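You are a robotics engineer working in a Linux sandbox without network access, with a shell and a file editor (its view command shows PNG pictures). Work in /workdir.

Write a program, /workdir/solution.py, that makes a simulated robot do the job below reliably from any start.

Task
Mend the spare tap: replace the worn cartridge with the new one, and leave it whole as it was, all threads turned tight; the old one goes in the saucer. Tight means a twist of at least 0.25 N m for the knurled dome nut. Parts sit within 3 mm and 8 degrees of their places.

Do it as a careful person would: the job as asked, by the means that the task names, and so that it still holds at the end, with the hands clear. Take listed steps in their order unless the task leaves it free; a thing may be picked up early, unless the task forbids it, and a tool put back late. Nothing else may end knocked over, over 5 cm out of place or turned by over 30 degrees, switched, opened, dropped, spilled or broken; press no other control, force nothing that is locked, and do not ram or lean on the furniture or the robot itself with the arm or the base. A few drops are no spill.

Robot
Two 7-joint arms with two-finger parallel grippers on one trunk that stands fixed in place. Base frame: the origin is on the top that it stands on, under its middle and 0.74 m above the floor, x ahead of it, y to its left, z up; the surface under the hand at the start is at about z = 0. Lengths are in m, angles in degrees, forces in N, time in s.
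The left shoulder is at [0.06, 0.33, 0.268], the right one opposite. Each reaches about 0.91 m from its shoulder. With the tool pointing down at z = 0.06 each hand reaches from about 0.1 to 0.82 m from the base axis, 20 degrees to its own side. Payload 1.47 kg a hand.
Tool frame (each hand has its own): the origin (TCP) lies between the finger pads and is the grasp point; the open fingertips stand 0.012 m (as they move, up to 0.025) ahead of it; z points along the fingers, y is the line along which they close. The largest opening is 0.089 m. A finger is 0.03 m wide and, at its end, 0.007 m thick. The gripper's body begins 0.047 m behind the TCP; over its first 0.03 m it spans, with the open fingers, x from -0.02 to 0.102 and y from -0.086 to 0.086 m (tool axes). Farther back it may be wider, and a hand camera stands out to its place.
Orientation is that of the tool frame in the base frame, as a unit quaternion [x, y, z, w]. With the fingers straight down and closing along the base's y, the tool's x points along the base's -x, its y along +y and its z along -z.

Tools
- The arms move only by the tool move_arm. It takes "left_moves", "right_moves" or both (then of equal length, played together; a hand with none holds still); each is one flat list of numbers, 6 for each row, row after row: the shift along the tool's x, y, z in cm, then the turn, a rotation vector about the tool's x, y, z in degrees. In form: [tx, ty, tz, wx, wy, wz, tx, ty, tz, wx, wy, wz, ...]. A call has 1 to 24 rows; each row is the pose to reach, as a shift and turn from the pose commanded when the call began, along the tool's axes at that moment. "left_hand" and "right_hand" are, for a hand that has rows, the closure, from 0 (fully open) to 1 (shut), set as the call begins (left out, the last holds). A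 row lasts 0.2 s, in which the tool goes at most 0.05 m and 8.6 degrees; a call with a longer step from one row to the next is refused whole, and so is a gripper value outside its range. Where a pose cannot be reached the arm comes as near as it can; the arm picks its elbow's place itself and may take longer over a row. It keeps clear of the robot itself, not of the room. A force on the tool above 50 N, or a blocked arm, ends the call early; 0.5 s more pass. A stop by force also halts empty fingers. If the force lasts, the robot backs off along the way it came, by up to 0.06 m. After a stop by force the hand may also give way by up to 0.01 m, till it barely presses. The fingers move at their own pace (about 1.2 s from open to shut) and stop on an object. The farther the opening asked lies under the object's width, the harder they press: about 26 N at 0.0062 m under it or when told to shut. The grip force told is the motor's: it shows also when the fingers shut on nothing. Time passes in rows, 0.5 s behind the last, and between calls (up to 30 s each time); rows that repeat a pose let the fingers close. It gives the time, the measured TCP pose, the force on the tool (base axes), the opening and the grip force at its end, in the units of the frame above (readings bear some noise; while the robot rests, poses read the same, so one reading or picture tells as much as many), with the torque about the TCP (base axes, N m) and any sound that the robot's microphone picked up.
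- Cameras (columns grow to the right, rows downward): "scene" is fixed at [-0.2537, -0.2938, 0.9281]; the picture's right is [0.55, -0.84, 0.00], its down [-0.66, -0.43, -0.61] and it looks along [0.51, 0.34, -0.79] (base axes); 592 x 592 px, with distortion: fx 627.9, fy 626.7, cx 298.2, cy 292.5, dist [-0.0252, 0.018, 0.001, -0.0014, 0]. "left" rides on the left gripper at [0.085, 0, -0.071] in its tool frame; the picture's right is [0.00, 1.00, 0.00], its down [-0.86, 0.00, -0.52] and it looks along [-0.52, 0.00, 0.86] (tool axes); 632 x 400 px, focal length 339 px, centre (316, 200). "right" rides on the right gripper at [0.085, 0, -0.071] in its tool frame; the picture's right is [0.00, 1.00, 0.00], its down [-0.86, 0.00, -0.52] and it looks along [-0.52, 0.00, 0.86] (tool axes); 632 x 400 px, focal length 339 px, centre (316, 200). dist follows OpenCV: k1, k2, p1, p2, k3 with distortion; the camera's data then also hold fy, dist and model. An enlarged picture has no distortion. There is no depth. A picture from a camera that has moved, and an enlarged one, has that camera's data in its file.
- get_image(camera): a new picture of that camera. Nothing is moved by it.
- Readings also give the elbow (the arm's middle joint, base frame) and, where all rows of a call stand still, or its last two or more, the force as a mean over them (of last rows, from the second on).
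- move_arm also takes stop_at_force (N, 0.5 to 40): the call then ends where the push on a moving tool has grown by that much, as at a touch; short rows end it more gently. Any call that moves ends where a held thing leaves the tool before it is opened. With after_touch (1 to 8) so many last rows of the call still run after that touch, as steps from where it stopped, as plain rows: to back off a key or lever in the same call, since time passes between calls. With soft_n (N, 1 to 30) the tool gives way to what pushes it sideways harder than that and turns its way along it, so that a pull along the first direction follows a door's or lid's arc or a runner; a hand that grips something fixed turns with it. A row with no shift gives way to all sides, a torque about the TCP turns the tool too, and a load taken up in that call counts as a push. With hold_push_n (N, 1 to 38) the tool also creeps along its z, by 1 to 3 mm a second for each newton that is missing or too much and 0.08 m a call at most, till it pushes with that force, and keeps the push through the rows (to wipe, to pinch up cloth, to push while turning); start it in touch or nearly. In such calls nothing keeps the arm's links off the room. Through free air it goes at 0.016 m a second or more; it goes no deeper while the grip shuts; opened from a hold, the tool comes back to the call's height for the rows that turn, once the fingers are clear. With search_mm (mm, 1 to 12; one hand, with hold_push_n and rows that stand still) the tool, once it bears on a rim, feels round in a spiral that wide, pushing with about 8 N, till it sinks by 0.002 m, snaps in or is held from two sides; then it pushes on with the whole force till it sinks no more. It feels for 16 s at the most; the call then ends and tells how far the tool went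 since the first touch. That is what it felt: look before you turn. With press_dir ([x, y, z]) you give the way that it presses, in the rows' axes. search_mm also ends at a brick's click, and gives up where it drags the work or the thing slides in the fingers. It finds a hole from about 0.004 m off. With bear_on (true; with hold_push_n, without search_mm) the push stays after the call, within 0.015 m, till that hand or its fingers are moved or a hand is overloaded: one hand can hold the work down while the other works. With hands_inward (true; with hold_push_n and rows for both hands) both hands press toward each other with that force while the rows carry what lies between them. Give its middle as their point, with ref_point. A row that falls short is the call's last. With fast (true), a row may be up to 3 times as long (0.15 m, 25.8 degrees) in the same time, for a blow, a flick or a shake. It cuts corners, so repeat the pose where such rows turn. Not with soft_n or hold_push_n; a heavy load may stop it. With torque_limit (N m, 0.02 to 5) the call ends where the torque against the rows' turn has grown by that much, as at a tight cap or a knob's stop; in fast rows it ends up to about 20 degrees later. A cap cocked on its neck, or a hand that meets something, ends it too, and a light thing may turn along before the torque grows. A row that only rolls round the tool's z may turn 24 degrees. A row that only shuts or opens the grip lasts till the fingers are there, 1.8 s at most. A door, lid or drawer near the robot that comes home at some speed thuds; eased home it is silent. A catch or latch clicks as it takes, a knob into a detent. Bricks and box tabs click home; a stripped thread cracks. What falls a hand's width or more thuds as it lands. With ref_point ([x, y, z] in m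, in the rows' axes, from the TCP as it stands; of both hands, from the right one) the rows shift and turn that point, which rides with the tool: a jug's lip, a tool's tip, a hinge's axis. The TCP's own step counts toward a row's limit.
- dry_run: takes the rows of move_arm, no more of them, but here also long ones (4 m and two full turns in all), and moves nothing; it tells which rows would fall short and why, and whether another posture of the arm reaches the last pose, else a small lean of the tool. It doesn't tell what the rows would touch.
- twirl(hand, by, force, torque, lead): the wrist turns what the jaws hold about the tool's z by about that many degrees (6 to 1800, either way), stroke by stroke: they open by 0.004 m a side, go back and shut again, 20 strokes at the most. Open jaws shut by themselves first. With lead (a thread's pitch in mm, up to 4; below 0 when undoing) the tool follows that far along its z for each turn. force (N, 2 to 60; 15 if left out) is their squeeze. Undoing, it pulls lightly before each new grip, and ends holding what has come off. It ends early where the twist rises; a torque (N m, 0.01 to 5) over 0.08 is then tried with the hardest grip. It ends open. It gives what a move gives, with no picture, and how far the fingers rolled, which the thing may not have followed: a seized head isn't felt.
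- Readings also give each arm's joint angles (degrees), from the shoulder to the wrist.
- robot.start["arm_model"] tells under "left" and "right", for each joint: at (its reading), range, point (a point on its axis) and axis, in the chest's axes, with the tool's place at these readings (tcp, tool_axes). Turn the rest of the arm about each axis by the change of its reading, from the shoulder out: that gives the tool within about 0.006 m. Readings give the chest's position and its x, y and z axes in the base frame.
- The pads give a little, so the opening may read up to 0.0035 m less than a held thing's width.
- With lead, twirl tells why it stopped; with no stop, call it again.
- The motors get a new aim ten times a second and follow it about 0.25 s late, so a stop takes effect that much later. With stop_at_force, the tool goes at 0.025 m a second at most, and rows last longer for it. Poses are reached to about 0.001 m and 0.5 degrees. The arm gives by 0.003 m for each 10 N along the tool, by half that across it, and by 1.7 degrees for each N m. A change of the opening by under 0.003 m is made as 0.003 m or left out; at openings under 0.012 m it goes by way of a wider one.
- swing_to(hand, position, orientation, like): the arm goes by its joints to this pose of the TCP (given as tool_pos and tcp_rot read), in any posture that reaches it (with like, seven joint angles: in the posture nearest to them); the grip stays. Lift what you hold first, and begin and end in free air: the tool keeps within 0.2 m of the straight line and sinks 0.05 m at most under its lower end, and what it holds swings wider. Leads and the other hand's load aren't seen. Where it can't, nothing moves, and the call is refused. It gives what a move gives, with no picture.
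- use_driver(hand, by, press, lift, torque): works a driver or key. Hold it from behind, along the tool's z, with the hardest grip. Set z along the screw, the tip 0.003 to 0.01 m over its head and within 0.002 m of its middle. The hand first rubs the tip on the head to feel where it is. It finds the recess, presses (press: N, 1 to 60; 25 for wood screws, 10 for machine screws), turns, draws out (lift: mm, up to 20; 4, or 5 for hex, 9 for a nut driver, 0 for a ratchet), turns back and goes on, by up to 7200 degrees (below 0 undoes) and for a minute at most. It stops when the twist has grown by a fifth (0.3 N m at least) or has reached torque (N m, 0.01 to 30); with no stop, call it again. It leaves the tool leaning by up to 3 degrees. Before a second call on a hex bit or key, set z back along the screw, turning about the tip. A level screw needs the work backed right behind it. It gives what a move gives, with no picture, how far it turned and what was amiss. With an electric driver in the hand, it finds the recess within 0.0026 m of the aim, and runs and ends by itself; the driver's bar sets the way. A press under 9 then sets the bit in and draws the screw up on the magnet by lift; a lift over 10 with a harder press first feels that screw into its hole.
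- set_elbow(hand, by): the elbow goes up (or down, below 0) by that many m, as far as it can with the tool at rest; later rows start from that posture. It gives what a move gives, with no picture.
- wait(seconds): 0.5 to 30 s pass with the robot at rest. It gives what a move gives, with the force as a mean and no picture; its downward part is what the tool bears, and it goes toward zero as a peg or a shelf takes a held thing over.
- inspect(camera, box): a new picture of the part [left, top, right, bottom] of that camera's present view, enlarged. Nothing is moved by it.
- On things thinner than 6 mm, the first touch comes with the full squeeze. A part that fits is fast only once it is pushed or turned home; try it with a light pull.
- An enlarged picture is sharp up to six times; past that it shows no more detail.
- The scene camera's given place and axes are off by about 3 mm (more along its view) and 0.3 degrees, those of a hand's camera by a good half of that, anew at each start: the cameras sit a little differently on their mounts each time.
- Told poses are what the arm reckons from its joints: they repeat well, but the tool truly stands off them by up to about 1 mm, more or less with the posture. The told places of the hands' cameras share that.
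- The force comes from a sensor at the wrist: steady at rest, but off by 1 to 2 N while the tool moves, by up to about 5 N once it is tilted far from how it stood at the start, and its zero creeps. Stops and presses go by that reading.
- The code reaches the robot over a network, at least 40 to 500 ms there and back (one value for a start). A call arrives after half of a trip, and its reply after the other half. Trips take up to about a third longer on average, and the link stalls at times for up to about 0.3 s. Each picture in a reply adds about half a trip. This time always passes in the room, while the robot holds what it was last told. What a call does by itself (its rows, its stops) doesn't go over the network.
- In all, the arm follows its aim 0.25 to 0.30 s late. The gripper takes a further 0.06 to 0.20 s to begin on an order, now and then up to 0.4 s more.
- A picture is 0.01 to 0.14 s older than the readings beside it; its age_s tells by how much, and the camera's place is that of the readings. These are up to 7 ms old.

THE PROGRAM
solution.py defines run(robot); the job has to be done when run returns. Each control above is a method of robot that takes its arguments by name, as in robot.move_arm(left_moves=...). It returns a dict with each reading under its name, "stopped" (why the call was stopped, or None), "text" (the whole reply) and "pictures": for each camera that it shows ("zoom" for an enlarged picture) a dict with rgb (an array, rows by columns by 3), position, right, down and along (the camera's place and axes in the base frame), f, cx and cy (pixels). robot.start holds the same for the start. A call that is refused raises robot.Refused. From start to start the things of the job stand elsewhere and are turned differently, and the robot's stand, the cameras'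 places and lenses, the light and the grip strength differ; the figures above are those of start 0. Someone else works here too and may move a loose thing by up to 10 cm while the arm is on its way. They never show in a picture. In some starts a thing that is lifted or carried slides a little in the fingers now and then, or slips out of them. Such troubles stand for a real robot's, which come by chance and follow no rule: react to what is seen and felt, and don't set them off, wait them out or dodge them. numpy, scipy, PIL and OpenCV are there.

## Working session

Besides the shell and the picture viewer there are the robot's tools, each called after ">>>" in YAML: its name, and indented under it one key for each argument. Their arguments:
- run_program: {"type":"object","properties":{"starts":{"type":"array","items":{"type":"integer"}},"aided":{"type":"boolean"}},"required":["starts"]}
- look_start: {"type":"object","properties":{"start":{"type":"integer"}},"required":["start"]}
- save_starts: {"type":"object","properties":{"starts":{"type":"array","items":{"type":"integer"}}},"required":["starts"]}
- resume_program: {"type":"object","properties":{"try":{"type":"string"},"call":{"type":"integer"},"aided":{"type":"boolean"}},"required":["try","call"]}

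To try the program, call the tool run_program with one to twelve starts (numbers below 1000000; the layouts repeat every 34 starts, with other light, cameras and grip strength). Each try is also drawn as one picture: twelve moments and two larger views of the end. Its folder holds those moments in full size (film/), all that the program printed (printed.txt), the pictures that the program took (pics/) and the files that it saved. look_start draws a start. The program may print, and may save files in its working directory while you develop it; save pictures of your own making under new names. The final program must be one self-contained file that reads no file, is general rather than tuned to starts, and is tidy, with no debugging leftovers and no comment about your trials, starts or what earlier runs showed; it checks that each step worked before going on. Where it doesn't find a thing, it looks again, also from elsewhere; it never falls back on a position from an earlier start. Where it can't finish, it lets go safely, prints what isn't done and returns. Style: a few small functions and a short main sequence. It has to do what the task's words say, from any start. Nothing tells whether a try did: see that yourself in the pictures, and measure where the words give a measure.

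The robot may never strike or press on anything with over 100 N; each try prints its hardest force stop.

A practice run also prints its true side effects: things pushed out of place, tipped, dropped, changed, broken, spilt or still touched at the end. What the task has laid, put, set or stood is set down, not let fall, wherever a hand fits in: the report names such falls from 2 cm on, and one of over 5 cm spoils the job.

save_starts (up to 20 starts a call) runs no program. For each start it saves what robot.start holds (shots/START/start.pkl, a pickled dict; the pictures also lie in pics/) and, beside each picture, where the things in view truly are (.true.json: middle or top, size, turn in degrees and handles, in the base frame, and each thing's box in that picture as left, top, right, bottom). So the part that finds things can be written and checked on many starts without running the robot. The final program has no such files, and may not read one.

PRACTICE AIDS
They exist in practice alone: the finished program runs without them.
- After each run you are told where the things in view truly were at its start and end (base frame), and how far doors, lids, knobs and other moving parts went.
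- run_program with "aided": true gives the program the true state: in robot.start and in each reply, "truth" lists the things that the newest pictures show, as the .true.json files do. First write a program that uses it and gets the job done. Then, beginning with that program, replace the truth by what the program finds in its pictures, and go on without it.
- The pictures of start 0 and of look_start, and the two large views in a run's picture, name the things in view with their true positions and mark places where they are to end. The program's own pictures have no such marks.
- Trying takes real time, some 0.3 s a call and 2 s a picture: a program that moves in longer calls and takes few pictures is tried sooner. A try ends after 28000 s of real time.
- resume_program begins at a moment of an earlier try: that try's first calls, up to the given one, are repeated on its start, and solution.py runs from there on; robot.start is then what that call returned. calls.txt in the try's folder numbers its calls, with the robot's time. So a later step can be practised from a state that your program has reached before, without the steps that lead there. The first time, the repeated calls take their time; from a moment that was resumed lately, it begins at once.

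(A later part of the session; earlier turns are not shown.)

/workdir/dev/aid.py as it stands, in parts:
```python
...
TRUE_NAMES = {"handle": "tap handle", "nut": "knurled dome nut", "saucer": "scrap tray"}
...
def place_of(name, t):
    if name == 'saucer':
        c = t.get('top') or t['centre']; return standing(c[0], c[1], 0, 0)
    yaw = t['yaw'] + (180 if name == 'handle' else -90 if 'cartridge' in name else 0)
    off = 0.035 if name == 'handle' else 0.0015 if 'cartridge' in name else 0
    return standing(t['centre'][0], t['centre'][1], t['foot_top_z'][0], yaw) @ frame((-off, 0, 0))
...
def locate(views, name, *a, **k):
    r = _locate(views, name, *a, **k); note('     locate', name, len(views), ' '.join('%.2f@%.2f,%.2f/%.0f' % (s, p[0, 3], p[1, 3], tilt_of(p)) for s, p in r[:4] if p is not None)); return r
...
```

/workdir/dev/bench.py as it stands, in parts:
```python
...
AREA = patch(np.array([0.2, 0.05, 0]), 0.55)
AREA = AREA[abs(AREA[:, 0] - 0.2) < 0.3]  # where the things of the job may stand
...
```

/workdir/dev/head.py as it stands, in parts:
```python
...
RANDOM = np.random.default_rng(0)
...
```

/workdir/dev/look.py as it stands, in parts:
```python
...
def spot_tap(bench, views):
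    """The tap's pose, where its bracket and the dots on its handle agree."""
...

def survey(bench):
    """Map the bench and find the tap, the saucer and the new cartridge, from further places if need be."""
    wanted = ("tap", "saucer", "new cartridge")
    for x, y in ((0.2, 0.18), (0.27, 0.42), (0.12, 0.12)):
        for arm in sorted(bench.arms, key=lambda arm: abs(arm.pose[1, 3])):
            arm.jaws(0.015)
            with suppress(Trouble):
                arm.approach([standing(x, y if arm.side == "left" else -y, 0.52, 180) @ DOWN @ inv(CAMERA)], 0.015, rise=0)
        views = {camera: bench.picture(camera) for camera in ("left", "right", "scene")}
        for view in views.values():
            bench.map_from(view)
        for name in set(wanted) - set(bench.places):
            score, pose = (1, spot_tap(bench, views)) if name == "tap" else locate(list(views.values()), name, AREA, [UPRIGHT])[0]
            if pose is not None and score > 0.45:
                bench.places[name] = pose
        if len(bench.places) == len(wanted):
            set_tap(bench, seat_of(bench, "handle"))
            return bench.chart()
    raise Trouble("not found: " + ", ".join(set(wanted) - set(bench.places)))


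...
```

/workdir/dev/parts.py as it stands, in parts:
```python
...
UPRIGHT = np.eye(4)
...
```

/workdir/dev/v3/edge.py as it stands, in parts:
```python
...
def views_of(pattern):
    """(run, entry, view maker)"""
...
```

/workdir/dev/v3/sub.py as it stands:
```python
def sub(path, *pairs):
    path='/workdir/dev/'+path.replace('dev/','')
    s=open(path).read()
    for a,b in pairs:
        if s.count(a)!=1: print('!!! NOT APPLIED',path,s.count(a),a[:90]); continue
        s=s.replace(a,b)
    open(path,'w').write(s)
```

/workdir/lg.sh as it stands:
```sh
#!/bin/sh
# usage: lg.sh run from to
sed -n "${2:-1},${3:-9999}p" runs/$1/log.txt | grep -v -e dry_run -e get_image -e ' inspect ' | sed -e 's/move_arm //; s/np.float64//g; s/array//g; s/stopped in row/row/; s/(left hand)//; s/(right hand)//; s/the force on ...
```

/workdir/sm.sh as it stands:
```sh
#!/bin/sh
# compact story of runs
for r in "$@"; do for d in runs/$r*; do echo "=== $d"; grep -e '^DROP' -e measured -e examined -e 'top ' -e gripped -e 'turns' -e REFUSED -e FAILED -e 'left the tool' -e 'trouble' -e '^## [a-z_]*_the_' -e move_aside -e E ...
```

```bash
cd /workdir; ./lg.sh 026_start337 1 70 200; ls runs/026_start337/pics | head -40; cat mont.py
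```

```text
## find_the_things:
## survey:
1 1.8 r {'h 0.83} p [0.3177 0.0444 0.3724] yaw 180.0 F [-0.1 -0.1 0. ] Tz 0.0 o 0.0148 g 0.1 q [ 51 -4 4 98 0 86 -125] 
 route right 1 legs; room [[0.062, 0.059], [0.052, 0.043]] 0.1 s
2 3.5 swing_to r p [ 0.2367 -0.1796 0.4157] yaw 179.8 F [0.1 0.7 0.2] Tz 0.04 o 0.0148 g 0.0 q [ 41 -24 -12 109 12 120 -145] 
4 5.8 l {'h 0.83} p [0.3643 0.5016 0.3848] yaw 180.0 F [0.2 0. 0.1] Tz 0.0 o 0.0151 g 0.0 q [-42 -24 9 114 4 90 147] 
 route left 1 legs; room [[0.059, 0.059], [0.043, 0.043]] 0.1 s
5 12.6 swing_to l p [0.2361 0.1803 0.4151] yaw 179.8 F [-1.3 -0.2 1.1] Tz -0.04 o 0.0151 g 0.1 q [ 33 -23 -6 109 14 121 -148] 
 locate tap 3 0.38@0.08,0.17/0 0.31@0.08,0.11/0 0.30@0.08,0.21/0 0.27@0.10,0.13/0
 locate saucer 3 0.26@0.06,0.46/0 0.18@0.10,0.47/0 0.17@0.07,0.44/0 0.01@0.04,0.58/0
 locate new cartridge 3 0.38@0.18,0.29/0 0.08@0.21,0.25/0 0.03@0.02,-0.02/0 0.02@-0.03,0.02/0
11 17.7 r {'h 0.83} p [ 0.2365 -0.1796 0.4152] yaw 179.8 F [0.1 0.3 0. ] Tz 0.02 o 0.0148 g 0.0 q [ 41 -24 -12 109 12 120 -145] 
 route right 1 legs; room [[0.059, 0.061], [0.043, 0.048]] 0.1 s
12 24.6 swing_to r p [ 0.3062 -0.4198 0.4149] yaw -179.7 F [-0.1 0. 0. ] Tz -0.01 o 0.0148 g 0.0 q [-46 -16 27 100 -5 123 157] 
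14 25.5 l {'h 0.83} p [0.2362 0.1804 0.4152] yaw 180.0 F [-1.2 0.1 0.8] Tz -0.02 o 0.0151 g 0.0 q [ 32 -23 -6 109 14 121 -148] 
 route left 1 legs; room [[0.059, 0.061], [0.043, 0.052]] 0.2 s
15 32.5 swing_to l p [0.3059 0.4199 0.4151] yaw 179.9 F [-1.2 -0.3 1. ] Tz -0.05 o 0.0151 g 0.1 q [-44 -16 26 100 -5 123 157] 
 locate saucer 3 0.42@0.06,0.46/0 0.41@0.07,0.46/0 0.01@0.04,0.58/0 0.00@-0.03,0.19/0
 locate new cartridge 3 0.34@0.19,0.30/0 0.12@0.21,0.27/0 0.02@0.01,-0.00/0 0.01@-0.02,-0.00/0
20 35.2 r {'h 0.83} p [ 0.3062 -0.4197 0.415 ] yaw -179.7 F [0. 0.1 0. ] Tz 0.0 o 0.0148 g 0.0 q [-46 -16 27 100 -5 123 157] 
 route right 1 legs; room [[0.061, 0.057], [0.048, 0.038]] 0.1 s
21 41.9 swing_to r p [ 0.1564 -0.1199 0.4153] yaw -179.7 F [ 0.3 0. -0.1] Tz -0.01 o 0.0148 g 0.1 q [ 37 -30 2 115 23 118 -135] 
23 42.8 l {'h 0.83} p [0.3059 0.42 0.4152] yaw 179.9 F [-1.1 -0.3 0.8] Tz -0.05 o 0.0151 g 0.0 q [-44 -16 26 100 -5 123 157] 
 route left 1 legs; room [[0.061, 0.057], [0.106, 0.068]] 0.1 s
24 49.5 swing_to l p [0.1563 0.1198 0.4151] yaw 179.7 F [-0.9 -0.2 0.8] Tz -0.04 o 0.0151 g 0.1 q [ 38 -30 2 115 23 118 -134] 
 locate saucer 3 0.19@0.07,0.47/0 0.01@0.01,0.11/0 0.00@0.38,0.14/0 0.00@-0.03,0.18/0
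 locate new cartridge 3 0.44@0.18,0.29/0 0.19@0.17,0.26/0 0.11@0.21,0.26/0 0.01@0.11,0.09/0
## trouble not found: saucer, new cartridge
## trouble not found: saucer, new cartridge
## clear_hands:
## find_the_things:
## survey:
29 51.8 r {'h 0.83} p [ 0.1564 -0.1197 0.4154] yaw -179.8 F [-0.4 -0.1 0. ] Tz -0.01 o 0.0148 g 0.2 q [ 37 -30 2 115 23 118 -134] 
 route right 1 legs; room [[0.057, 0.059], [0.038, 0.043]] 0.1 s
30 53.1 swing_to r p [ 0.236 -0.1801 0.4151] yaw -179.8 F [-0.3 0.1 0.4] Tz 0.01 o 0.0148 g 0.1 q [ 32 -23 -6 109 14 121 -148] 
32 54.1 l {'h 0.83} p [0.1564 0.1198 0.4152] yaw 179.9 F [-0.8 -0.2 0.7] Tz -0.04 o 0.0151 g 0.1 q [ 38 -30 2 115 23 118 -134] 
 route left 1 legs; room [[0.057, 0.059], [0.068, 0.075]] 0.2 s
33 55.4 swing_to l p [0.2368 0.1808 0.415 ] yaw 179.9 F [-1. -0.1 0.6] Tz -0.03 o 0.0151 g 0.0 q [ 30 -23 -4 109 14 122 -149] 
 locate tap 3 0.36@0.08,0.17/0 0.30@0.08,0.11/0 0.29@0.08,0.21/0 0.27@0.10,0.13/0
 locate saucer 3 0.27@0.06,0.46/0 0.27@0.06,0.46/0 0.19@0.08,0.46/0 0.01@0.05,0.58/0
 locate new cartridge 3 0.40@0.18,0.29/0 0.09@0.21,0.26/0 0.02@-0.05,-0.03/0 0.02@-0.03,0.02/0
39 59.9 r {'h 0.83} p [ 0.2361 -0.1801 0.4151] yaw -179.9 F [-0.3 0.1 0.3] Tz 0.01 o 0.0148 g 0.0 q [ 32 -23 -6 109 14 121 -148] 
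 route right 1 legs; room [[0.059, 0.061], [0.043, 0.054]] 0.2 s
40 66.8 swing_to r p [ 0.3065 -0.42 0.4153] yaw -179.8 F [-0.2 0.1 0.4] Tz 0.0 o 0.0148 g 0.1 q [-48 -16 28 100 -4 123 156] 
42 67.8 l {'h 0.83} p [0.2363 0.1803 0.415 ] yaw 179.9 F [-0.8 -0.1 0.8] Tz -0.03 o 0.0151 g 0.1 q [ 30 -23 -4 109 14 122 -149] 
 route left 1 legs; room [[0.059, 0.061], [0.075, 0.106]] 0.2 s
43 74.8 swing_to l p [0.3062 0.4206 0.4148] yaw -179.7 F [-1. 0. 0.8] Tz -0.02 o 0.0151 g 0.1 q [-33 -14 17 100 -6 123 160] 
000_left.json
000_left.png
000_right.json
000_right.png
000_scene.json
000_scene.png
009_left.json
009_left.png
010_right.json
010_right.png
011_scene.json
011_scene.png
012_zoom.json
012_zoom.png
021_left.json
021_left.png
022_right.json
022_right.png
023_scene.json
023_scene.png
032_left.json
032_left.png
033_right.json
033_right.png
034_scene.json
034_scene.png
042_left.json
042_left.png
043_right.json
043_right.png
044_scene.json
044_scene.png
045_zoom.json
045_zoom.png
054_left.json
054_left.png
055_right.json
055_right.png
056_scene.json
056_scene.png
import sys, cv2, numpy as np
def mont(files, out, cols=2, rot=False, scale=1.0):
    ims=[cv2.imread(f) if isinstance(f,str) else f for f in files]
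    if rot: ims=[i[::-1,::-1] for i in ims]
    if scale!=1: ims=[cv2.resize(i,None,fx=scale,fy=scale,interpolation=cv2.INTER_AREA) for i in ims]
    h=max(i.shape[0] for i in ims); w=max(i.shape[1] for i in ims)
    rows=(len(ims)+cols-1)//cols
    M=np.zeros((rows*h,cols*w,3),np.uint8)
    for k,i in enumerate(ims):
        M[(k//cols)*h:(k//cols)*h+i.shape[0],(k%cols)*w:(k%cols)*w+i.shape[1]]=i
    cv2.imwrite(out,M)
if __name__=='__main__':
    a=sys.argv[1:]
    mont(a[3:],a[0],int(a[1]),False,float(a[2]))
```

View /workdir/runs/026_start337/film.png

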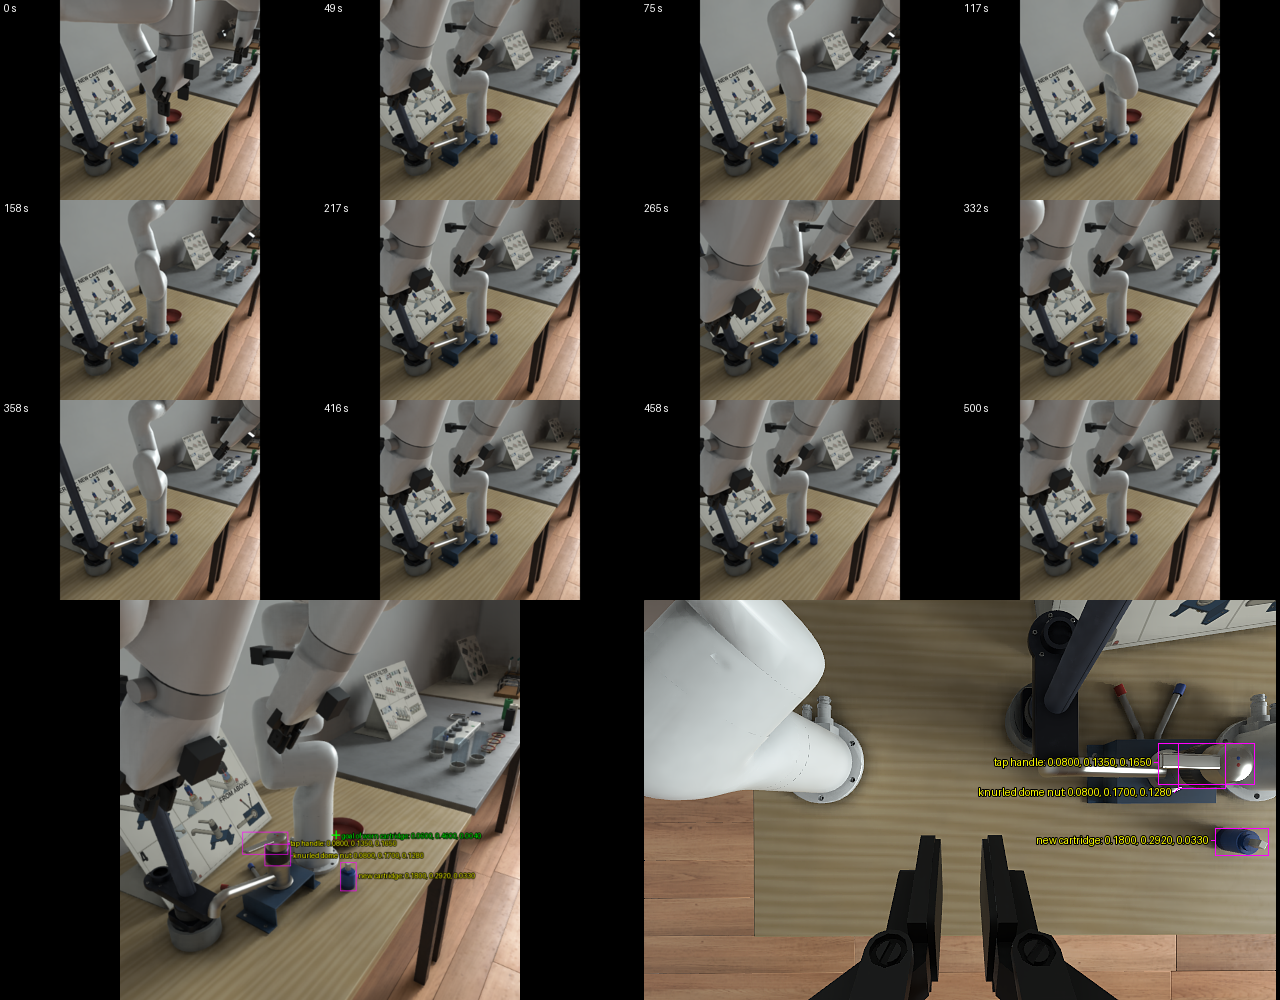

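```bash
cd /workdir/runs/026_start337/pics && python3 /workdir/mont.py /workdir/pics/m.png 3 0.7 009_left.png 010_right.png 011_scene.png 021_left.png 022_right.png 023_scene.png; cd /workdir; cat dev/t_survey.py dev/data.py; grep -h -e 'locate saucer 3' -e 'locate new cartridge 3' runs/026*/log.txt | head -0; for d in runs/026*; do echo $d $(sed -n '1,/calibrate/p' $d/log.txt | grep -e 'locate saucer' -e 'locate new' | head -6| awk '{ if ($2=="new") print "c",$5,$6; else print "s",$4,$5}'); done
```

```text
from edge import *
for r,es,make in views_of(sys.argv[1]):
    es=[e for e in es if e['tag'].startswith('survey') and e['control']=='get_image'][:3]
    vs=[make(e) for e in es]; out=[]
    for name in ('tap','saucer','new cartridge'):
        t0=time.time(); pts=CELLS[:1,0]; pts=patch((0.2,0.1),0.5); pts=pts[abs(pts[:,0]-0.2)<0.27]
        n='handle' if name=='tap' else name; t=truth_of(es,n); P=place_of(n,t) if t else np.eye(4); o=[]; false=[0]
        for v in vs:
            f=locate([v],name,pts,PARTS[name].rests if name=='tap' else [UPRIGHT])
            false+=[s for s,p in f if p is not None and norm((p-P)[:2,3])>0.015]
            o.append('%.2f'%max([s for s,p in f if p is not None and norm((p-P)[:2,3])<0.015]+[0]))
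        out.append('%s %s f%.2f %.0fs'%(name[:3],' '.join(o),max(false),time.time()-t0))
    print(r[-3:],' | '.join(out),flush=True)
import sys, pickle, glob, os, json, numpy as np, cv2
sys.path.insert(0,'/workdir')
import solution as S
np.set_printoptions(precision=3, suppress=True, linewidth=200)
def entries(run):
    """log entries with pictures attached"""
    L=pickle.load(open(run+'/log.pkl','rb')); files=sorted(f for f in glob.glob(run+'/pics/*.png') if not os.path.basename(f).startswith('000'))
    k=0
    for e in L['log']:
        for c,p in e.get('pics',{}).items():
            if k<len(files): p['file']=files[k]
            k+=1
    return L['log']
def data(e):
    c,p=next(iter(e['pics'].items())); return dict(p,rgb=cv2.imread(p['file'])[:,:,::-1])
def shots(pattern,tag=None):
    for run in sorted(glob.glob('/workdir/runs/'+pattern)):
        if os.path.exists(run+'/log.pkl'):
            for e in entries(run):
                if e.get('pics') and (tag is None or e['tag']==tag): yield os.path.basename(run),e
runs/026_start316 s 1.14@0.17,-0.10/0 0.02@0.31,0.08/0 c 0.83@0.04,-0.11/0 0.05@-0.07,0.03/0
runs/026_start321 s 0.90@0.24,0.29/0 0.90@0.24,0.29/0 c 0.57@0.29,0.13/0 0.01@0.02,-0.02/0
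runs/026_start324 c 0.60@0.25,0.30/0 0.07@0.23,0.33/0 s 0.29@0.06,0.45/0 0.17@0.11,0.46/0 s 0.49@0.06,0.46/0 0.48@0.06,0.46/0
runs/026_start326 s 0.93@0.19,-0.11/0 0.93@0.19,-0.11/0 c 0.71@0.24,0.12/0 0.02@0.20,0.10/0
runs/026_start331 s 0.98@0.20,-0.07/0 0.98@0.20,-0.07/0 c 0.88@0.08,-0.20/0 0.07@0.29,0.02/0
runs/026_start337 s 0.26@0.06,0.46/0 0.18@0.10,0.47/0 c 0.38@0.18,0.29/0 0.08@0.21,0.25/0 s 0.42@0.06,0.46/0 0.41@0.07,0.46/0 c 0.34@0.19,0.30/0 0.12@0.21,0.27/0 s 0.19@0.07,0.47/0 0.01@0.01,0.11/0 c 0.44@0.18,0.29/0 0.19@0.17,0.26/0
runs/026_start338 s 1.08@0.20,-0.09/0 0.02@0.20,-0.20/0 c 0.62@0.11,-0.23/0 0.07@0.29,0.05/0
runs/026_start341 s 0.85@0.16,-0.14/0 0.03@0.27,0.16/0 c 0.60@0.05,0.13/0 0.03@-0.03,-0.02/0
runs/026_start342 s 1.06@0.19,-0.11/0 1.06@0.19,-0.11/0 c 0.72@0.07,-0.08/0 0.08@0.06,-0.10/0
runs/026_start345 c 0.86@0.01,-0.10/0 0.05@-0.06,0.04/0 s 0.82@0.19,-0.21/0 0.01@0.30,0.09/0
runs/026_start348 c 0.58@0.04,0.09/0 0.06@0.06,0.07/0 s 1.09@0.19,-0.16/0 0.01@0.28,0.20/0
runs/026_start349 c 0.74@0.00,-0.12/0 0.15@0.01,-0.10/0 s 1.08@0.17,-0.20/0 1.08@0.17,-0.20/0
```

View /workdir/pics/m.png

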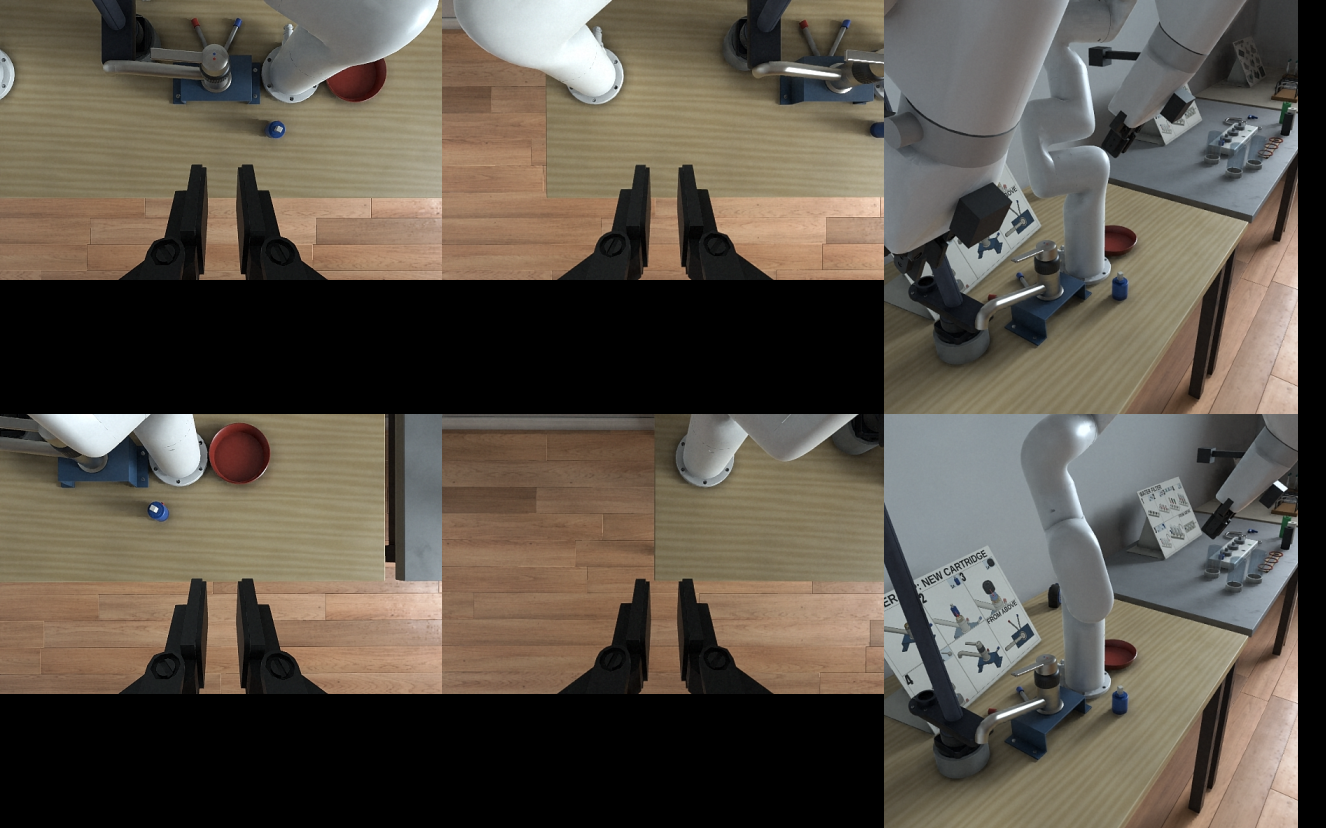

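```bash
cd /workdir/dev && cat > t_survey.py <<'E'
from edge import *
for r,es,make in views_of(sys.argv[1]):
    al=es
    es=[e for e in es if e['tag'].startswith('survey') and e['control']=='get_image'][:3]
    vs=[make(e) for e in es]; out=[]
    for name in ('saucer','new cartridge'):
        t0=time.time()
        ts=[t for e in al[:12] for t in e.get('truth') or [] if t['name']==TRUE_NAMES.get(name,name)]
        P=place_of(name,ts[0]) if ts else np.eye(4); o=[]; false=[0]
        for v in vs:
            f=locate([v],name,AREA,[UPRIGHT])
            false+=[s for s,p in f if p is not None and norm((p-P)[:2,3])>0.02]
            o.append('%.2f'%max([s for s,p in f if p is not None and norm((p-P)[:2,3])<0.02]+[0]))
        out.append('%s %s f%.2f %.0fs'%(name[:3],' '.join(o),max(false),time.time()-t0))
    print(r[-3:],' | '.join(out),flush=True)
E
python3 t_survey.py '02[2456]*'
```

```text
172 sau 1.18 1.20 1.10 f0.79 0s | new 0.83 0.99 0.00 f0.40 0s
238 sau 1.13 1.14 0.00 f0.03 0s | new 0.86 1.06 0.58 f0.32 0s
239 sau 1.14 1.19 0.18 f0.16 0s | new 0.92 0.87 0.76 f0.26 0s
241 sau 1.23 1.18 1.17 f0.09 0s | new 0.70 0.91 0.98 f0.48 0s
242 sau 1.12 1.16 0.00 f0.06 0s | new 0.80 0.96 0.96 f0.57 0s
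244 sau 1.14 1.13 1.13 f0.43 0s | new 0.91 0.98 0.79 f0.44 0s
245 sau 1.15 1.12 0.00 f0.06 0s | new 0.84 1.01 0.90 f0.21 0s
246 sau 1.20 1.15 0.31 f0.04 0s | new 1.00 0.82 0.20 f0.14 0s
274 sau 1.15 1.12 1.13 f0.03 0s | new 0.80 0.97 1.00 f0.40 0s
276 sau 1.13 1.18 0.57 f0.39 0s | new 0.88 1.02 1.05 f0.13 0s
277 sau 1.17 1.19 0.37 f0.15 0s | new 0.74 0.87 0.75 f0.35 0s
278 sau 1.13 1.12 1.10 f0.05 0s | new 0.94 1.08 0.69 f0.31 0s
279 sau 1.12 1.11 0.00 f0.16 0s | new 0.88 1.05 0.76 f0.44 0s
280 sau 1.16 1.22 1.02 f0.88 0s | new 0.90 0.86 0.86 f0.15 0s
281 sau 1.09 1.16 1.19 f0.06 0s | new 0.75 0.89 0.90 f0.62 0s
282 sau 1.16 1.20 1.18 f0.04 0s | new 0.76 0.98 1.05 f0.24 0s
283 sau 1.07 1.18 0.00 f0.03 0s | new 0.78 0.96 0.87 f0.20 0s
287 sau 1.06 0.59 1.15 f0.01 0s | new 0.00 0.75 0.71 f0.46 0s
290 sau 0.53 0.00 0.68 f0.21 0s | new 0.98 0.00 0.92 f0.47 0s
303 sau 0.50 0.00 0.81 f0.73 0s | new 1.09 0.22 0.84 f0.53 0s
306 sau 1.18 1.12 0.00 f0.05 0s | new 0.86 1.11 0.90 f0.18 0s
307 sau 1.18 1.22 0.21 f0.13 0s | new 1.00 0.91 0.06 f0.18 0s
308 sau 1.19 1.15 1.14 f0.03 0s | new 0.75 0.99 1.06 f0.54 0s
309 sau 1.24 1.21 1.16 f0.05 0s | new 0.75 0.98 0.97 f0.14 0s
310 sau 1.15 1.17 0.00 f0.02 0s | new 0.81 0.99 0.89 f0.16 0s
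311 sau 1.11 1.16 0.00 f0.08 0s | new 0.69 0.90 0.99 f0.09 0s
312 sau 1.15 1.17 1.08 f0.97 0s | new 0.84 1.10 0.61 f0.39 0s
313 sau 1.15 1.04 1.13 f0.86 1s | new 0.96 0.99 0.70 f0.56 0s
314 sau 1.16 1.18 0.41 f0.05 0s | new 0.93 0.84 0.53 f0.32 0s
315 sau 1.10 1.21 1.19 f0.07 0s | new 0.81 0.88 1.00 f0.21 0s
316 sau 1.21 1.21 1.10 f0.03 1s | new 0.73 0.95 1.09 f0.53 0s
321 sau 1.12 0.57 1.13 f0.74 0s | new 0.00 0.74 0.73 f0.44 0s
324 sau 0.50 0.00 0.53 f0.39 0s | new 0.97 0.00 0.84 f0.49 0s
326 sau 1.18 1.13 0.78 f0.57 0s | new 0.95 0.83 0.52 f0.29 0s
331 sau 1.22 1.21 0.70 f0.53 1s | new 0.96 1.06 0.82 f0.37 0s
337 sau 0.53 0.00 0.57 f0.44 0s | new 0.97 0.00 0.79 f0.53 0s
338 sau 1.23 1.18 1.09 f0.09 0s | new 0.89 1.14 0.21 f0.27 0s
341 sau 1.12 1.19 0.00 f0.19 0s | new 0.94 0.92 0.11 f0.14 0s
342 sau 1.14 1.17 1.16 f0.03 0s | new 0.78 0.96 1.01 f0.29 0s
345 sau 1.14 1.16 0.00 f0.06 0s | new 0.73 0.90 0.98 f0.43 0s
348 sau 1.17 1.21 1.05 f0.46 0s | new 0.95 0.85 0.00 f0.03 0s
349 sau 1.13 1.19 1.19 f0.05 0s | new 0.78 0.94 0.90 f0.27 0s
```

```bash
cd /workdir/dev && python3 - <<'E'
from sub import sub
sub('look.py',("""def survey(bench):""","""def spot_loose(views, name):
    \"\"\"The pose of an upright part, where the views agree on it or one hand's camera shows it clearly.\"\"\"
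    for group, least in ((list(views.values()), 0.45), ([views["left"]], 0.7), ([views["right"]], 0.7)):
        score, pose = locate(group, name, AREA, [UPRIGHT])[0]
        if score > least:
            return pose
    return None


def survey(bench):"""),
("""            score, pose = (1, spot_tap(bench, views)) if name == "tap" else locate(list(views.values()), name, AREA, [UPRIGHT])[0]
            if pose is not None and score > 0.45:
""","""            pose = spot_tap(bench, views) if name == "tap" else spot_loose(views, name)
            if pose is not None:
"""),
("""    for x, y in ((0.2, 0.18), (0.27, 0.42), (0.12, 0.12)):""","""    for x, y in np.array([(0.2, 0.18), (0.27, 0.42), (0.12, 0.12)]) + RANDOM.uniform(0, 0.1 * bool(bench.tries), (3, 2)):"""))
E
cd /workdir && ./mk.sh job.py aid.py && W=170 ./sm.sh 026_start324 026_start321 026_start341 026_start342 026_start331
```

```text
=== runs/026_start324
## find_the_things:
## take_off_the_handle:
## take_off_the_nut:
## put_the_worn_c._in_the_saucer:
 measured saucer None true ([0.06, 0.46, 0.004], None)
 measured worn c. [0.058 0.455 0.004] tilt 0 yaw 170 err [ 0.3 -3.6 -0.5] true tilt 0 yaw 170
 measured saucer [0.059 0.46 0. ] tilt 0 yaw -10 err [-1.2 -0.4 8. ] true tilt None yaw 0
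## fit_the_new_c.:
 examined new c. [0.25 0.3 0. ] 1.11 [0.246 0.303 0. ] tilt 0 yaw 125 err [ 0.3 1.3 -0.5] true tilt 0 yaw 124 2 s
 measured new c. [0.246 0.303 0. ] tilt 0 yaw 125 err [ 0.3 0.9 -0.5] true tilt 0 yaw 124
## trouble the new c. does not go in
## fit_the_new_c.:
 measured new c. [ 0.173 -0.029 0. ] tilt 0 yaw 30 err [ 1.1 0.4 -0.5] true tilt 0 yaw 30
 top ((-0.0007000000000000062), False)
## screw_the_nut_on_tight:
 measured nut [0.21 0.2 0. ] tilt 0 yaw -15 err [-0.3 0.9 -0.5] true tilt 0 yaw 179
245 405.6 move_arm r {'stop_at_force': 20} p [0.2097 0.2001 0.0984] yaw 120.0 SLIP stopped in row 15 (right hand): the held thing left the tool; the commanded pose is now
## trouble the nut lost
 examined nut [0.21 0.2 0. ] 1.10 [0.209 0.2 0. ] tilt 0 yaw -1 err [ 0.1 0.8 -0.5] true tilt 0 yaw -166 2 s
## screw_the_nut_on_tight:
 measured nut [ 0.21 0.199 -0. ] tilt 0 yaw -1 err [ 0.9 0.2 -0.5] true tilt 0 yaw -166
 turns 2.981388888888889
## press_the_handle_on:
 measured handle [0.25 0.099 0. ] tilt 0 yaw -91 err [ 0.7 -1.4 -0. ] true tilt 0 yaw -90
 top ((0.0007999999999999952), True)
=== runs/026_start321
## find_the_things:
## take_off_the_handle:
## take_off_the_nut:
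## put_the_worn_c._in_the_saucer:
 measured saucer [0.241 0.292 0. ] tilt 0 yaw -7 err [ 0.1 -0.3 8. ] true tilt None yaw 0
 measured worn c. [0.239 0.29 0.004] tilt 0 yaw 38 err [-0.4 -0.6 -0.5] true tilt 0 yaw 38
 measured saucer [0.241 0.291 0. ] tilt 0 yaw -7 err [-0.4 -0.5 8. ] true tilt None yaw 0
## fit_the_new_c.:
 examined new c. [0.29 0.13 0. ] 0.95 [0.288 0.127 0. ] tilt 0 yaw 11 err [-0.5 0.8 -0.5] true tilt 0 yaw 11 2 s
 measured new c. [0.289 0.127 0. ] tilt 0 yaw 9 err [ 0.7 0.2 -0.5] true tilt 0 yaw 11
 top ((-0.0009000000000000119), False)
## screw_the_nut_on_tight:
 measured nut [ 0.301 -0.22 -0. ] tilt 0 yaw 15 err [ 1.4 0. -0.5] true tilt 0 yaw 156
167 270.5 move_arm r {'stop_at_force': 20} p [ 0.3014 -0.2199 0.0754] yaw -75.2 SLIP stopped in row 11 (right hand): the held thing left the tool; the commanded pose is n
## trouble the nut lost
 examined nut [ 0.3 -0.22 0. ] 1.10 [ 0.291 -0.219 0. ] tilt 0 yaw -1 err [ 3. 1.7 -0.5] true tilt 0 yaw 153 1 s
## screw_the_nut_on_tight:
 measured nut [ 0.29 -0.22 0. ] tilt 0 yaw -1 err [ 1.5 0.5 -0.5] true tilt 0 yaw 153
 turns 2.937222222222222
## press_the_handle_on:
 measured handle [ 0.301 -0.018 0. ] tilt 0 yaw -120 err [ 1.4 1.4 -0. ] true tilt 0 yaw -120
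 top ((0.0003999999999999837), True)
=== runs/026_start341
## find_the_things:
## take_off_the_handle:
## take_off_the_nut:
## put_the_worn_c._in_the_saucer:
 measured saucer [ 0.167 -0.139 0. ] tilt 0 yaw 3 err [ 1.5 -0.8 8. ] true tilt None yaw 0
 measured worn c. [ 0.165 -0.139 0.004] tilt 0 yaw 138 err [ 0.7 -1.8 -0.5] true tilt 0 yaw 138
 measured saucer [ 0.166 -0.139 0. ] tilt 0 yaw 3 err [ 0. -1. 8.] true tilt None yaw 0
## fit_the_new_c.:
 examined new c. [0.05 0.13 0. ] 0.86 [0.048 0.13 0. ] tilt 0 yaw -88 err [ 0. 0. -0.5] true tilt 0 yaw -88 2 s
 measured new c. [0.048 0.13 0. ] tilt 0 yaw -84 err [ 0.3 -0.3 -0.5] true tilt 0 yaw -88
 top ((-0.0009000000000000119), False)
## screw_the_nut_on_tight:
 measured nut [0.33 0.52 0. ] tilt 0 yaw -60 err [ 0.1 -0.5 -0.5] true tilt 0 yaw 73
 turns 2.688888888888889
## press_the_handle_on:
 measured handle [ 0.35 -0.162 0. ] tilt 0 yaw 90 err [ 0.5 -2.1 -0. ] true tilt 0 yaw 90
## trouble the handle lost
 examined handle [ 0.35 -0.16 0. ] 0.70 [ 0.311 -0.102 0. ] tilt 0 yaw 84 err [0.8 0.2 0. ] true tilt 0 yaw 85 3 s
 examined handle [ 0.31 -0.1 0. ] 0.85 [ 0.31 -0.101 0. ] tilt 0 yaw 84 err [-0.6 0.5 0. ] true tilt 0 yaw 85 3 s
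## press_the_handle_on:
 measured handle [ 0.311 -0.104 0. ] tilt 0 yaw 84 err [ 0.7 -2.1 -0. ] true tilt 0 yaw 85
 top ((0.0007999999999999952), True)
=== runs/026_start342
## find_the_things:
## take_off_the_handle:
## take_off_the_nut:
## put_the_worn_c._in_the_saucer:
 measured saucer [ 0.19 -0.108 0. ] tilt 0 yaw 4 err [0. 1.6 8. ] true tilt None yaw 0
 measured worn c. [ 0.188 -0.109 0.004] tilt 0 yaw 139 err [ 0.6 0.6 -0.5] true tilt 0 yaw 139
 measured saucer [ 0.19 -0.108 0. ] tilt 0 yaw 4 err [-0.1 1.6 8. ] true tilt None yaw 0
## fit_the_new_c.:
 examined new c. [ 0.07 -0.08 0. ] 0.95 [ 0.074 -0.077 0. ] tilt 0 yaw -73 err [-0.8 1. -0.5] true tilt 0 yaw -72 2 s
 measured new c. [ 0.074 -0.077 0. ] tilt 0 yaw -71 err [-0.6 0.7 -0.5] true tilt 0 yaw -72
## trouble the new c. lost
 examined new c. [ 0.07 -0.08 0. ] 0.00 None true ([-0.018, -0.097, 0.033], 0) 2 s
 examined new c. [-0.02 -0.1 0. ] 1.03 [-0.021 -0.095 0. ] tilt 0 yaw -76 err [-2.1 0.8 -0.5] true tilt 0 yaw -78 2 s
## fit_the_new_c.:
 measured new c. [-0.021 -0.096 0. ] tilt 0 yaw -80 err [-2.7 -0.1 -0.5] true tilt 0 yaw -78
 top ((-0.0007999999999999952), False)
## screw_the_nut_on_tight:
 measured nut [0.261 0.52 0. ] tilt 0 yaw -30 err [-0.5 0.7 -0.5] true tilt 0 yaw 75
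 turns 2.4891666666666667
## press_the_handle_on:
 measured handle [0.259 0.032 0. ] tilt 0 yaw 150 err [-2.8 2. -0. ] true tilt 0 yaw 150
 top ((0.0007000000000000062), True)
=== runs/026_start331
## find_the_things:
## take_off_the_handle:
## take_off_the_nut:
## put_the_worn_c._in_the_saucer:
 measured saucer [ 0.208 -0.073 0. ] tilt 0 yaw -0 err [ 1.6 -0.7 8. ] true tilt None yaw 0
 measured worn c. [ 0.204 -0.076 0.004] tilt 0 yaw 180 err [ 0.6 -0.6 -0.5] true tilt 0 yaw -180
 measured saucer [ 0.207 -0.073 0. ] tilt 0 yaw -0 err [ 1.5 -0.9 8. ] true tilt None yaw 0
## fit_the_new_c.:
134 swing_to REFUSED it found no way there; nothing moved
135 swing_to REFUSED it found no way there; nothing moved
 examined new c. [ 0.08 -0.2 0. ] 0.99 [ 0.087 -0.199 0. ] tilt 0 yaw 55 err [-0.7 -1.1 -0.5] true tilt 0 yaw 55 3 s
 measured new c. [ 0.086 -0.201 0. ] tilt 0 yaw 55 err [-1.7 -2.6 -0.5] true tilt 0 yaw 55
 top ((-0.0005999999999999894), False)
## screw_the_nut_on_tight:
 measured nut [ 0.208 -0.261 0. ] tilt 0 yaw -150 err [-0.8 -1.3 -0.5] true tilt 0 yaw -8
 turns 2.682777777777778
## press_the_handle_on:
 measured handle [0.37 0.47 0. ] tilt 0 yaw -151 err [-0. 0. -0.] true tilt 0 yaw -150
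 top ((0.0007000000000000062), True)
```

>>> run_program:
  starts: [340,343,344,346,347,351,352,353,354,356,357,337]
  aided: true

```text
start 340: the program ran to its end; ended at 517 s after 252 calls; force stops 0; side effects: none; picture: runs/027_start340/film.png
truly, at the start (base frame, m): new cartridge middle [0.238, -0.064, 0.033], turned 96.0 degrees; knurled dome nut middle [0.17, 0.08, 0.128], turned -90.0 degrees; tap handle middle [0.17, 0.115, 0.165], turned -90.0 degrees; scrap tray top [0.19, -0.21, 0.004], turned -90.0 degrees; leaflet middle [0.439, 0.171, 0.133], turned -95.0 degrees; saucer middle [0.19, -0.21, 0.012], turned -90.0 degrees
truly, at the end (base frame, m): knurled dome nut middle [0.17, 0.08, 0.128], turned 72.0 degrees; tap handle middle [0.17, 0.115, 0.165], turned -89.0 degrees; worn cartridge middle [0.187, -0.209, 0.037], turned -114.0 degrees; scrap tray top [0.19, -0.21, 0.004], turned -90.0 degrees; leaflet middle [0.439, 0.171, 0.133], turned -95.0 degrees; saucer middle [0.19, -0.21, 0.012], turned -90.0 degrees
The tap is mended.
calls 252 sim 516.5 cpu 19

start 343: the program ran to its end; ended at 374 s after 245 calls; force stops 0; side effects: none; picture: runs/027_start343/film.png
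truly, at the start (base frame, m): new cartridge middle [0.036, -0.101, 0.033], turned -124.0 degrees; knurled dome nut middle [0.17, 0.13, 0.128], turned -90.0 degrees; tap handle middle [0.17, 0.165, 0.165], turned -90.0 degrees; scrap tray top [0.19, -0.021, 0.004], turned -46.0 degrees; leaflet middle [0.455, 0.174, 0.133], turned -90.0 degrees
truly, at the end (base frame, m): knurled dome nut middle [0.17, 0.13, 0.128], turned -23.0 degrees; tap handle middle [0.17, 0.165, 0.165], turned -90.0 degrees; worn cartridge middle [0.186, -0.022, 0.037], turned -100.0 degrees; scrap tray top [0.19, -0.021, 0.004], turned -46.0 degrees; saucer middle [0.19, -0.021, 0.012], turned -46.0 degrees; leaflet middle [0.455, 0.174, 0.133], turned -90.0 degrees
The tap is mended.
calls 245 sim 374.4 cpu 18

start 344: the program ran to its end; ended at 397 s after 231 calls; force stops 0; side effects: none; picture: runs/027_start344/film.png
truly, at the start (base frame, m): new cartridge middle [0.091, -0.04, 0.033], turned 103.0 degrees; knurled dome nut middle [0.17, 0.08, 0.128], turned -90.0 degrees; tap handle middle [0.17, 0.115, 0.165], turned -90.0 degrees; scrap tray top [0.19, -0.21, 0.004], turned -90.0 degrees; leaflet middle [0.466, 0.194, 0.133], turned -90.0 degrees
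truly, at the end (base frame, m): knurled dome nut middle [0.17, 0.08, 0.128], turned -69.0 degrees; tap handle middle [0.17, 0.115, 0.165], turned -90.0 degrees; worn cartridge middle [0.189, -0.208, 0.037], turned -109.0 degrees; scrap tray top [0.19, -0.21, 0.004], turned -90.0 degrees; leaflet middle [0.466, 0.194, 0.133], turned -90.0 degrees; saucer middle [0.19, -0.21, 0.012], turned -90.0 degrees
The tap is mended.
calls 231 sim 397.3 cpu 18

start 346: the program ran to its end; ended at 387 s after 246 calls; force stops 0; side effects: none; picture: runs/027_start346/film.png
truly, at the start (base frame, m): new cartridge middle [0.127, -0.074, 0.033], turned 130.0 degrees; knurled dome nut middle [0.17, 0.08, 0.128], turned -90.0 degrees; tap handle middle [0.17, 0.115, 0.165], turned -90.0 degrees; scrap tray top [0.19, -0.21, 0.004], turned -90.0 degrees; leaflet middle [0.428, 0.035, 0.133], turned -85.0 degrees
truly, at the end (base frame, m): knurled dome nut middle [0.17, 0.08, 0.128], turned -55.0 degrees; tap handle middle [0.17, 0.115, 0.165], turned -90.0 degrees; worn cartridge middle [0.189, -0.207, 0.037], turned -98.0 degrees; scrap tray top [0.19, -0.21, 0.004], turned -90.0 degrees; leaflet middle [0.428, 0.035, 0.133], turned -85.0 degrees; saucer middle [0.19, -0.21, 0.012], turned -90.0 degrees
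The tap is mended.
calls 246 sim 387.0 cpu 19

start 347: the program ran to its end; ended at 423 s after 295 calls; force stops 0; side effects: none; picture: runs/027_start347/film.png
truly, at the start (base frame, m): new cartridge middle [0.111, -0.04, 0.033], turned 46.0 degrees; knurled dome nut middle [0.17, 0.08, 0.128], turned -90.0 degrees; tap handle middle [0.17, 0.115, 0.165], turned -90.0 degrees; scrap tray top [0.19, -0.21, 0.004], turned -90.0 degrees; leaflet middle [0.481, 0.131, 0.133], turned -96.0 degrees; saucer middle [0.19, -0.21, 0.012], turned -90.0 degrees
truly, at the end (base frame, m): knurled dome nut middle [0.17, 0.08, 0.128], turned 47.0 degrees; tap handle middle [0.17, 0.115, 0.165], turned -90.0 degrees; worn cartridge middle [0.186, -0.207, 0.037], turned -61.0 degrees; scrap tray top [0.19, -0.21, 0.004], turned -90.0 degrees; leaflet middle [0.481, 0.131, 0.133], turned -96.0 degrees; saucer middle [0.19, -0.21, 0.012], turned -90.0 degrees
fit_the_new_cartridge: the new cartridge is not where it should be
screw_the_nut_on_tight: the nut is not where it should be
The tap is mended.
calls 295 sim 423.2 cpu 23

start 351: the program ran to its end; ended at 366 s after 243 calls; force stops 0; side effects: none; picture: runs/027_start351/film.png
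truly, at the start (base frame, m): new cartridge middle [0.109, -0.061, 0.033], turned 48.0 degrees; knurled dome nut middle [0.17, 0.08, 0.128], turned -90.0 degrees; tap handle middle [0.17, 0.115, 0.165], turned -90.0 degrees; scrap tray top [0.19, -0.21, 0.004], turned -90.0 degrees; leaflet middle [0.43, -0.032, 0.133], turned -94.0 degrees; saucer middle [0.19, -0.21, 0.012], turned -90.0 degrees
truly, at the end (base frame, m): knurled dome nut middle [0.17, 0.08, 0.128], turned 66.0 degrees; tap handle middle [0.17, 0.115, 0.165], turned -89.0 degrees; worn cartridge middle [0.185, -0.211, 0.037], turned -89.0 degrees; scrap tray top [0.19, -0.21, 0.004], turned -90.0 degrees; leaflet middle [0.43, -0.032, 0.133], turned -94.0 degrees; saucer middle [0.19, -0.21, 0.012], turned -90.0 degrees
take_off_the_handle: the handle is not where it should be
The tap is mended.
calls 243 sim 366.5 cpu 21

start 352: the program ran to its end; ended at 410 s after 245 calls; force stops 0; side effects: none; picture: runs/027_start352/film.png
truly, at the start (base frame, m): new cartridge middle [0.263, -0.022, 0.033], turned 152.0 degrees; knurled dome nut middle [0.17, 0.08, 0.128], turned -90.0 degrees; tap handle middle [0.17, 0.115, 0.165], turned -90.0 degrees; scrap tray top [0.19, -0.21, 0.004], turned -90.0 degrees; leaflet middle [0.479, 0.085, 0.133], turned -97.0 degrees; saucer middle [0.19, -0.21, 0.012], turned -90.0 degrees
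truly, at the end (base frame, m): knurled dome nut middle [0.17, 0.08, 0.128], turned -113.0 degrees; tap handle middle [0.17, 0.115, 0.165], turned -90.0 degrees; worn cartridge middle [0.186, -0.21, 0.037], turned -97.0 degrees; scrap tray top [0.19, -0.21, 0.004], turned -90.0 degrees; leaflet middle [0.479, 0.085, 0.133], turned -97.0 degrees; saucer middle [0.19, -0.21, 0.012], turned -90.0 degrees
The tap is mended.
calls 245 sim 409.8 cpu 18

start 353: the program ran to its end; ended at 538 s after 328 calls; force stops 0; side effects: none; picture: runs/027_start353/film.png
truly, at the start (base frame, m): new cartridge middle [0.075, 0.207, 0.033], turned 177.0 degrees; knurled dome nut middle [0.17, 0.08, 0.128], turned -90.0 degrees; tap handle middle [0.17, 0.115, 0.165], turned -90.0 degrees; scrap tray top [0.19, -0.21, 0.004], turned -90.0 degrees; leaflet middle [0.45, 0.003, 0.133], turned -86.0 degrees
truly, at the end (base frame, m): knurled dome nut middle [0.17, 0.08, 0.128], turned -80.0 degrees; tap handle middle [0.17, 0.115, 0.165], turned -90.0 degrees; worn cartridge middle [0.187, -0.21, 0.037], turned -89.0 degrees; scrap tray top [0.19, -0.21, 0.004], turned -90.0 degrees; leaflet middle [0.45, 0.003, 0.133], turned -86.0 degrees; saucer middle [0.19, -0.21, 0.012], turned -90.0 degrees
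fit_the_new_cartridge: the new cartridge does not go in
The tap is mended.
calls 328 sim 538.3 cpu 28

start 354: the program ran to its end; ended at 364 s after 236 calls; force stops 0; side effects: none; picture: runs/027_start354/film.png
truly, at the start (base frame, m): new cartridge middle [0.195, -0.036, 0.033], turned -95.0 degrees; knurled dome nut middle [0.17, 0.13, 0.128], turned -90.0 degrees; tap handle middle [0.17, 0.165, 0.165], turned -90.0 degrees; scrap tray top [0.083, -0.15, 0.004], turned -166.0 degrees; leaflet middle [0.478, 0.199, 0.133], turned -95.0 degrees
truly, at the end (base frame, m): knurled dome nut middle [0.17, 0.13, 0.128], turned 13.0 degrees; tap handle middle [0.17, 0.165, 0.165], turned -90.0 degrees; worn cartridge middle [0.081, -0.148, 0.037], turned -134.0 degrees; scrap tray top [0.083, -0.15, 0.004], turned -166.0 degrees; leaflet middle [0.478, 0.199, 0.133], turned -95.0 degrees; saucer middle [0.083, -0.15, 0.012], turned -166.0 degrees
The tap is mended.
calls 236 sim 363.9 cpu 18

start 356: the program ran to its end; ended at 439 s after 239 calls; force stops 0; side effects: none; picture: runs/027_start356/film.png
truly, at the start (base frame, m): new cartridge middle [0.076, -0.108, 0.033], turned -99.0 degrees; knurled dome nut middle [0.17, 0.08, 0.128], turned -90.0 degrees; tap handle middle [0.17, 0.115, 0.165], turned -90.0 degrees; scrap tray top [0.19, -0.21, 0.004], turned -90.0 degrees; leaflet middle [0.445, -0.018, 0.133], turned -93.0 degrees; saucer middle [0.19, -0.21, 0.012], turned -90.0 degrees
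truly, at the end (base frame, m): knurled dome nut middle [0.17, 0.08, 0.128], turned 37.0 degrees; tap handle middle [0.17, 0.115, 0.165], turned -90.0 degrees; worn cartridge middle [0.189, -0.208, 0.037], turned -90.0 degrees; scrap tray top [0.19, -0.21, 0.004], turned -90.0 degrees; leaflet middle [0.445, -0.018, 0.133], turned -93.0 degrees; saucer middle [0.19, -0.21, 0.012], turned -90.0 degrees
The tap is mended.
calls 239 sim 438.9 cpu 18

start 357: the program ran to its end; ended at 438 s after 268 calls; force stops 0; side effects: none; picture: runs/027_start357/film.png
truly, at the start (base frame, m): new cartridge middle [0.194, -0.106, 0.033], turned 155.0 degrees; knurled dome nut middle [0.17, 0.08, 0.128], turned -90.0 degrees; tap handle middle [0.17, 0.115, 0.165], turned -90.0 degrees; scrap tray top [0.19, -0.21, 0.004], turned -90.0 degrees; leaflet middle [0.406, -0.019, 0.133], turned -100.0 degrees; saucer middle [0.19, -0.21, 0.012], turned -90.0 degrees
truly, at the end (base frame, m): knurled dome nut middle [0.17, 0.08, 0.128], turned -24.0 degrees; tap handle middle [0.17, 0.115, 0.165], turned -90.0 degrees; worn cartridge middle [0.188, -0.207, 0.037], turned -86.0 degrees; scrap tray top [0.19, -0.21, 0.004], turned -90.0 degrees; leaflet middle [0.406, -0.019, 0.133], turned -100.0 degrees; saucer middle [0.19, -0.21, 0.012], turned -90.0 degrees
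fit_the_new_cartridge: the new cartridge is not where it should be
The tap is mended.
calls 268 sim 438.0 cpu 20

start 337: the program ran to its end; ended at 510 s after 317 calls; force stops 0; side effects: none; picture: runs/027_start337/film.png
truly, at the start (base frame, m): new cartridge middle [0.18, 0.292, 0.033], turned -117.0 degrees; knurled dome nut middle [0.08, 0.17, 0.128], turned 90.0 degrees; tap handle middle [0.08, 0.135, 0.165], turned 90.0 degrees; scrap tray top [0.06, 0.46, 0.004], turned 90.0 degrees
truly, at the end (base frame, m): knurled dome nut middle [0.08, 0.17, 0.128], turned 169.0 degrees; tap handle middle [0.08, 0.135, 0.165], turned 90.0 degrees; worn cartridge middle [0.055, 0.46, 0.037], turned -97.0 degrees; scrap tray top [0.06, 0.46, 0.004], turned 90.0 degrees; leaflet middle [-0.221, 0.203, 0.133], turned 98.0 degrees; saucer middle [0.06, 0.46, 0.012], turned 90.0 degrees
The tap is mended.
calls 317 sim 510.4 cpu 23
```

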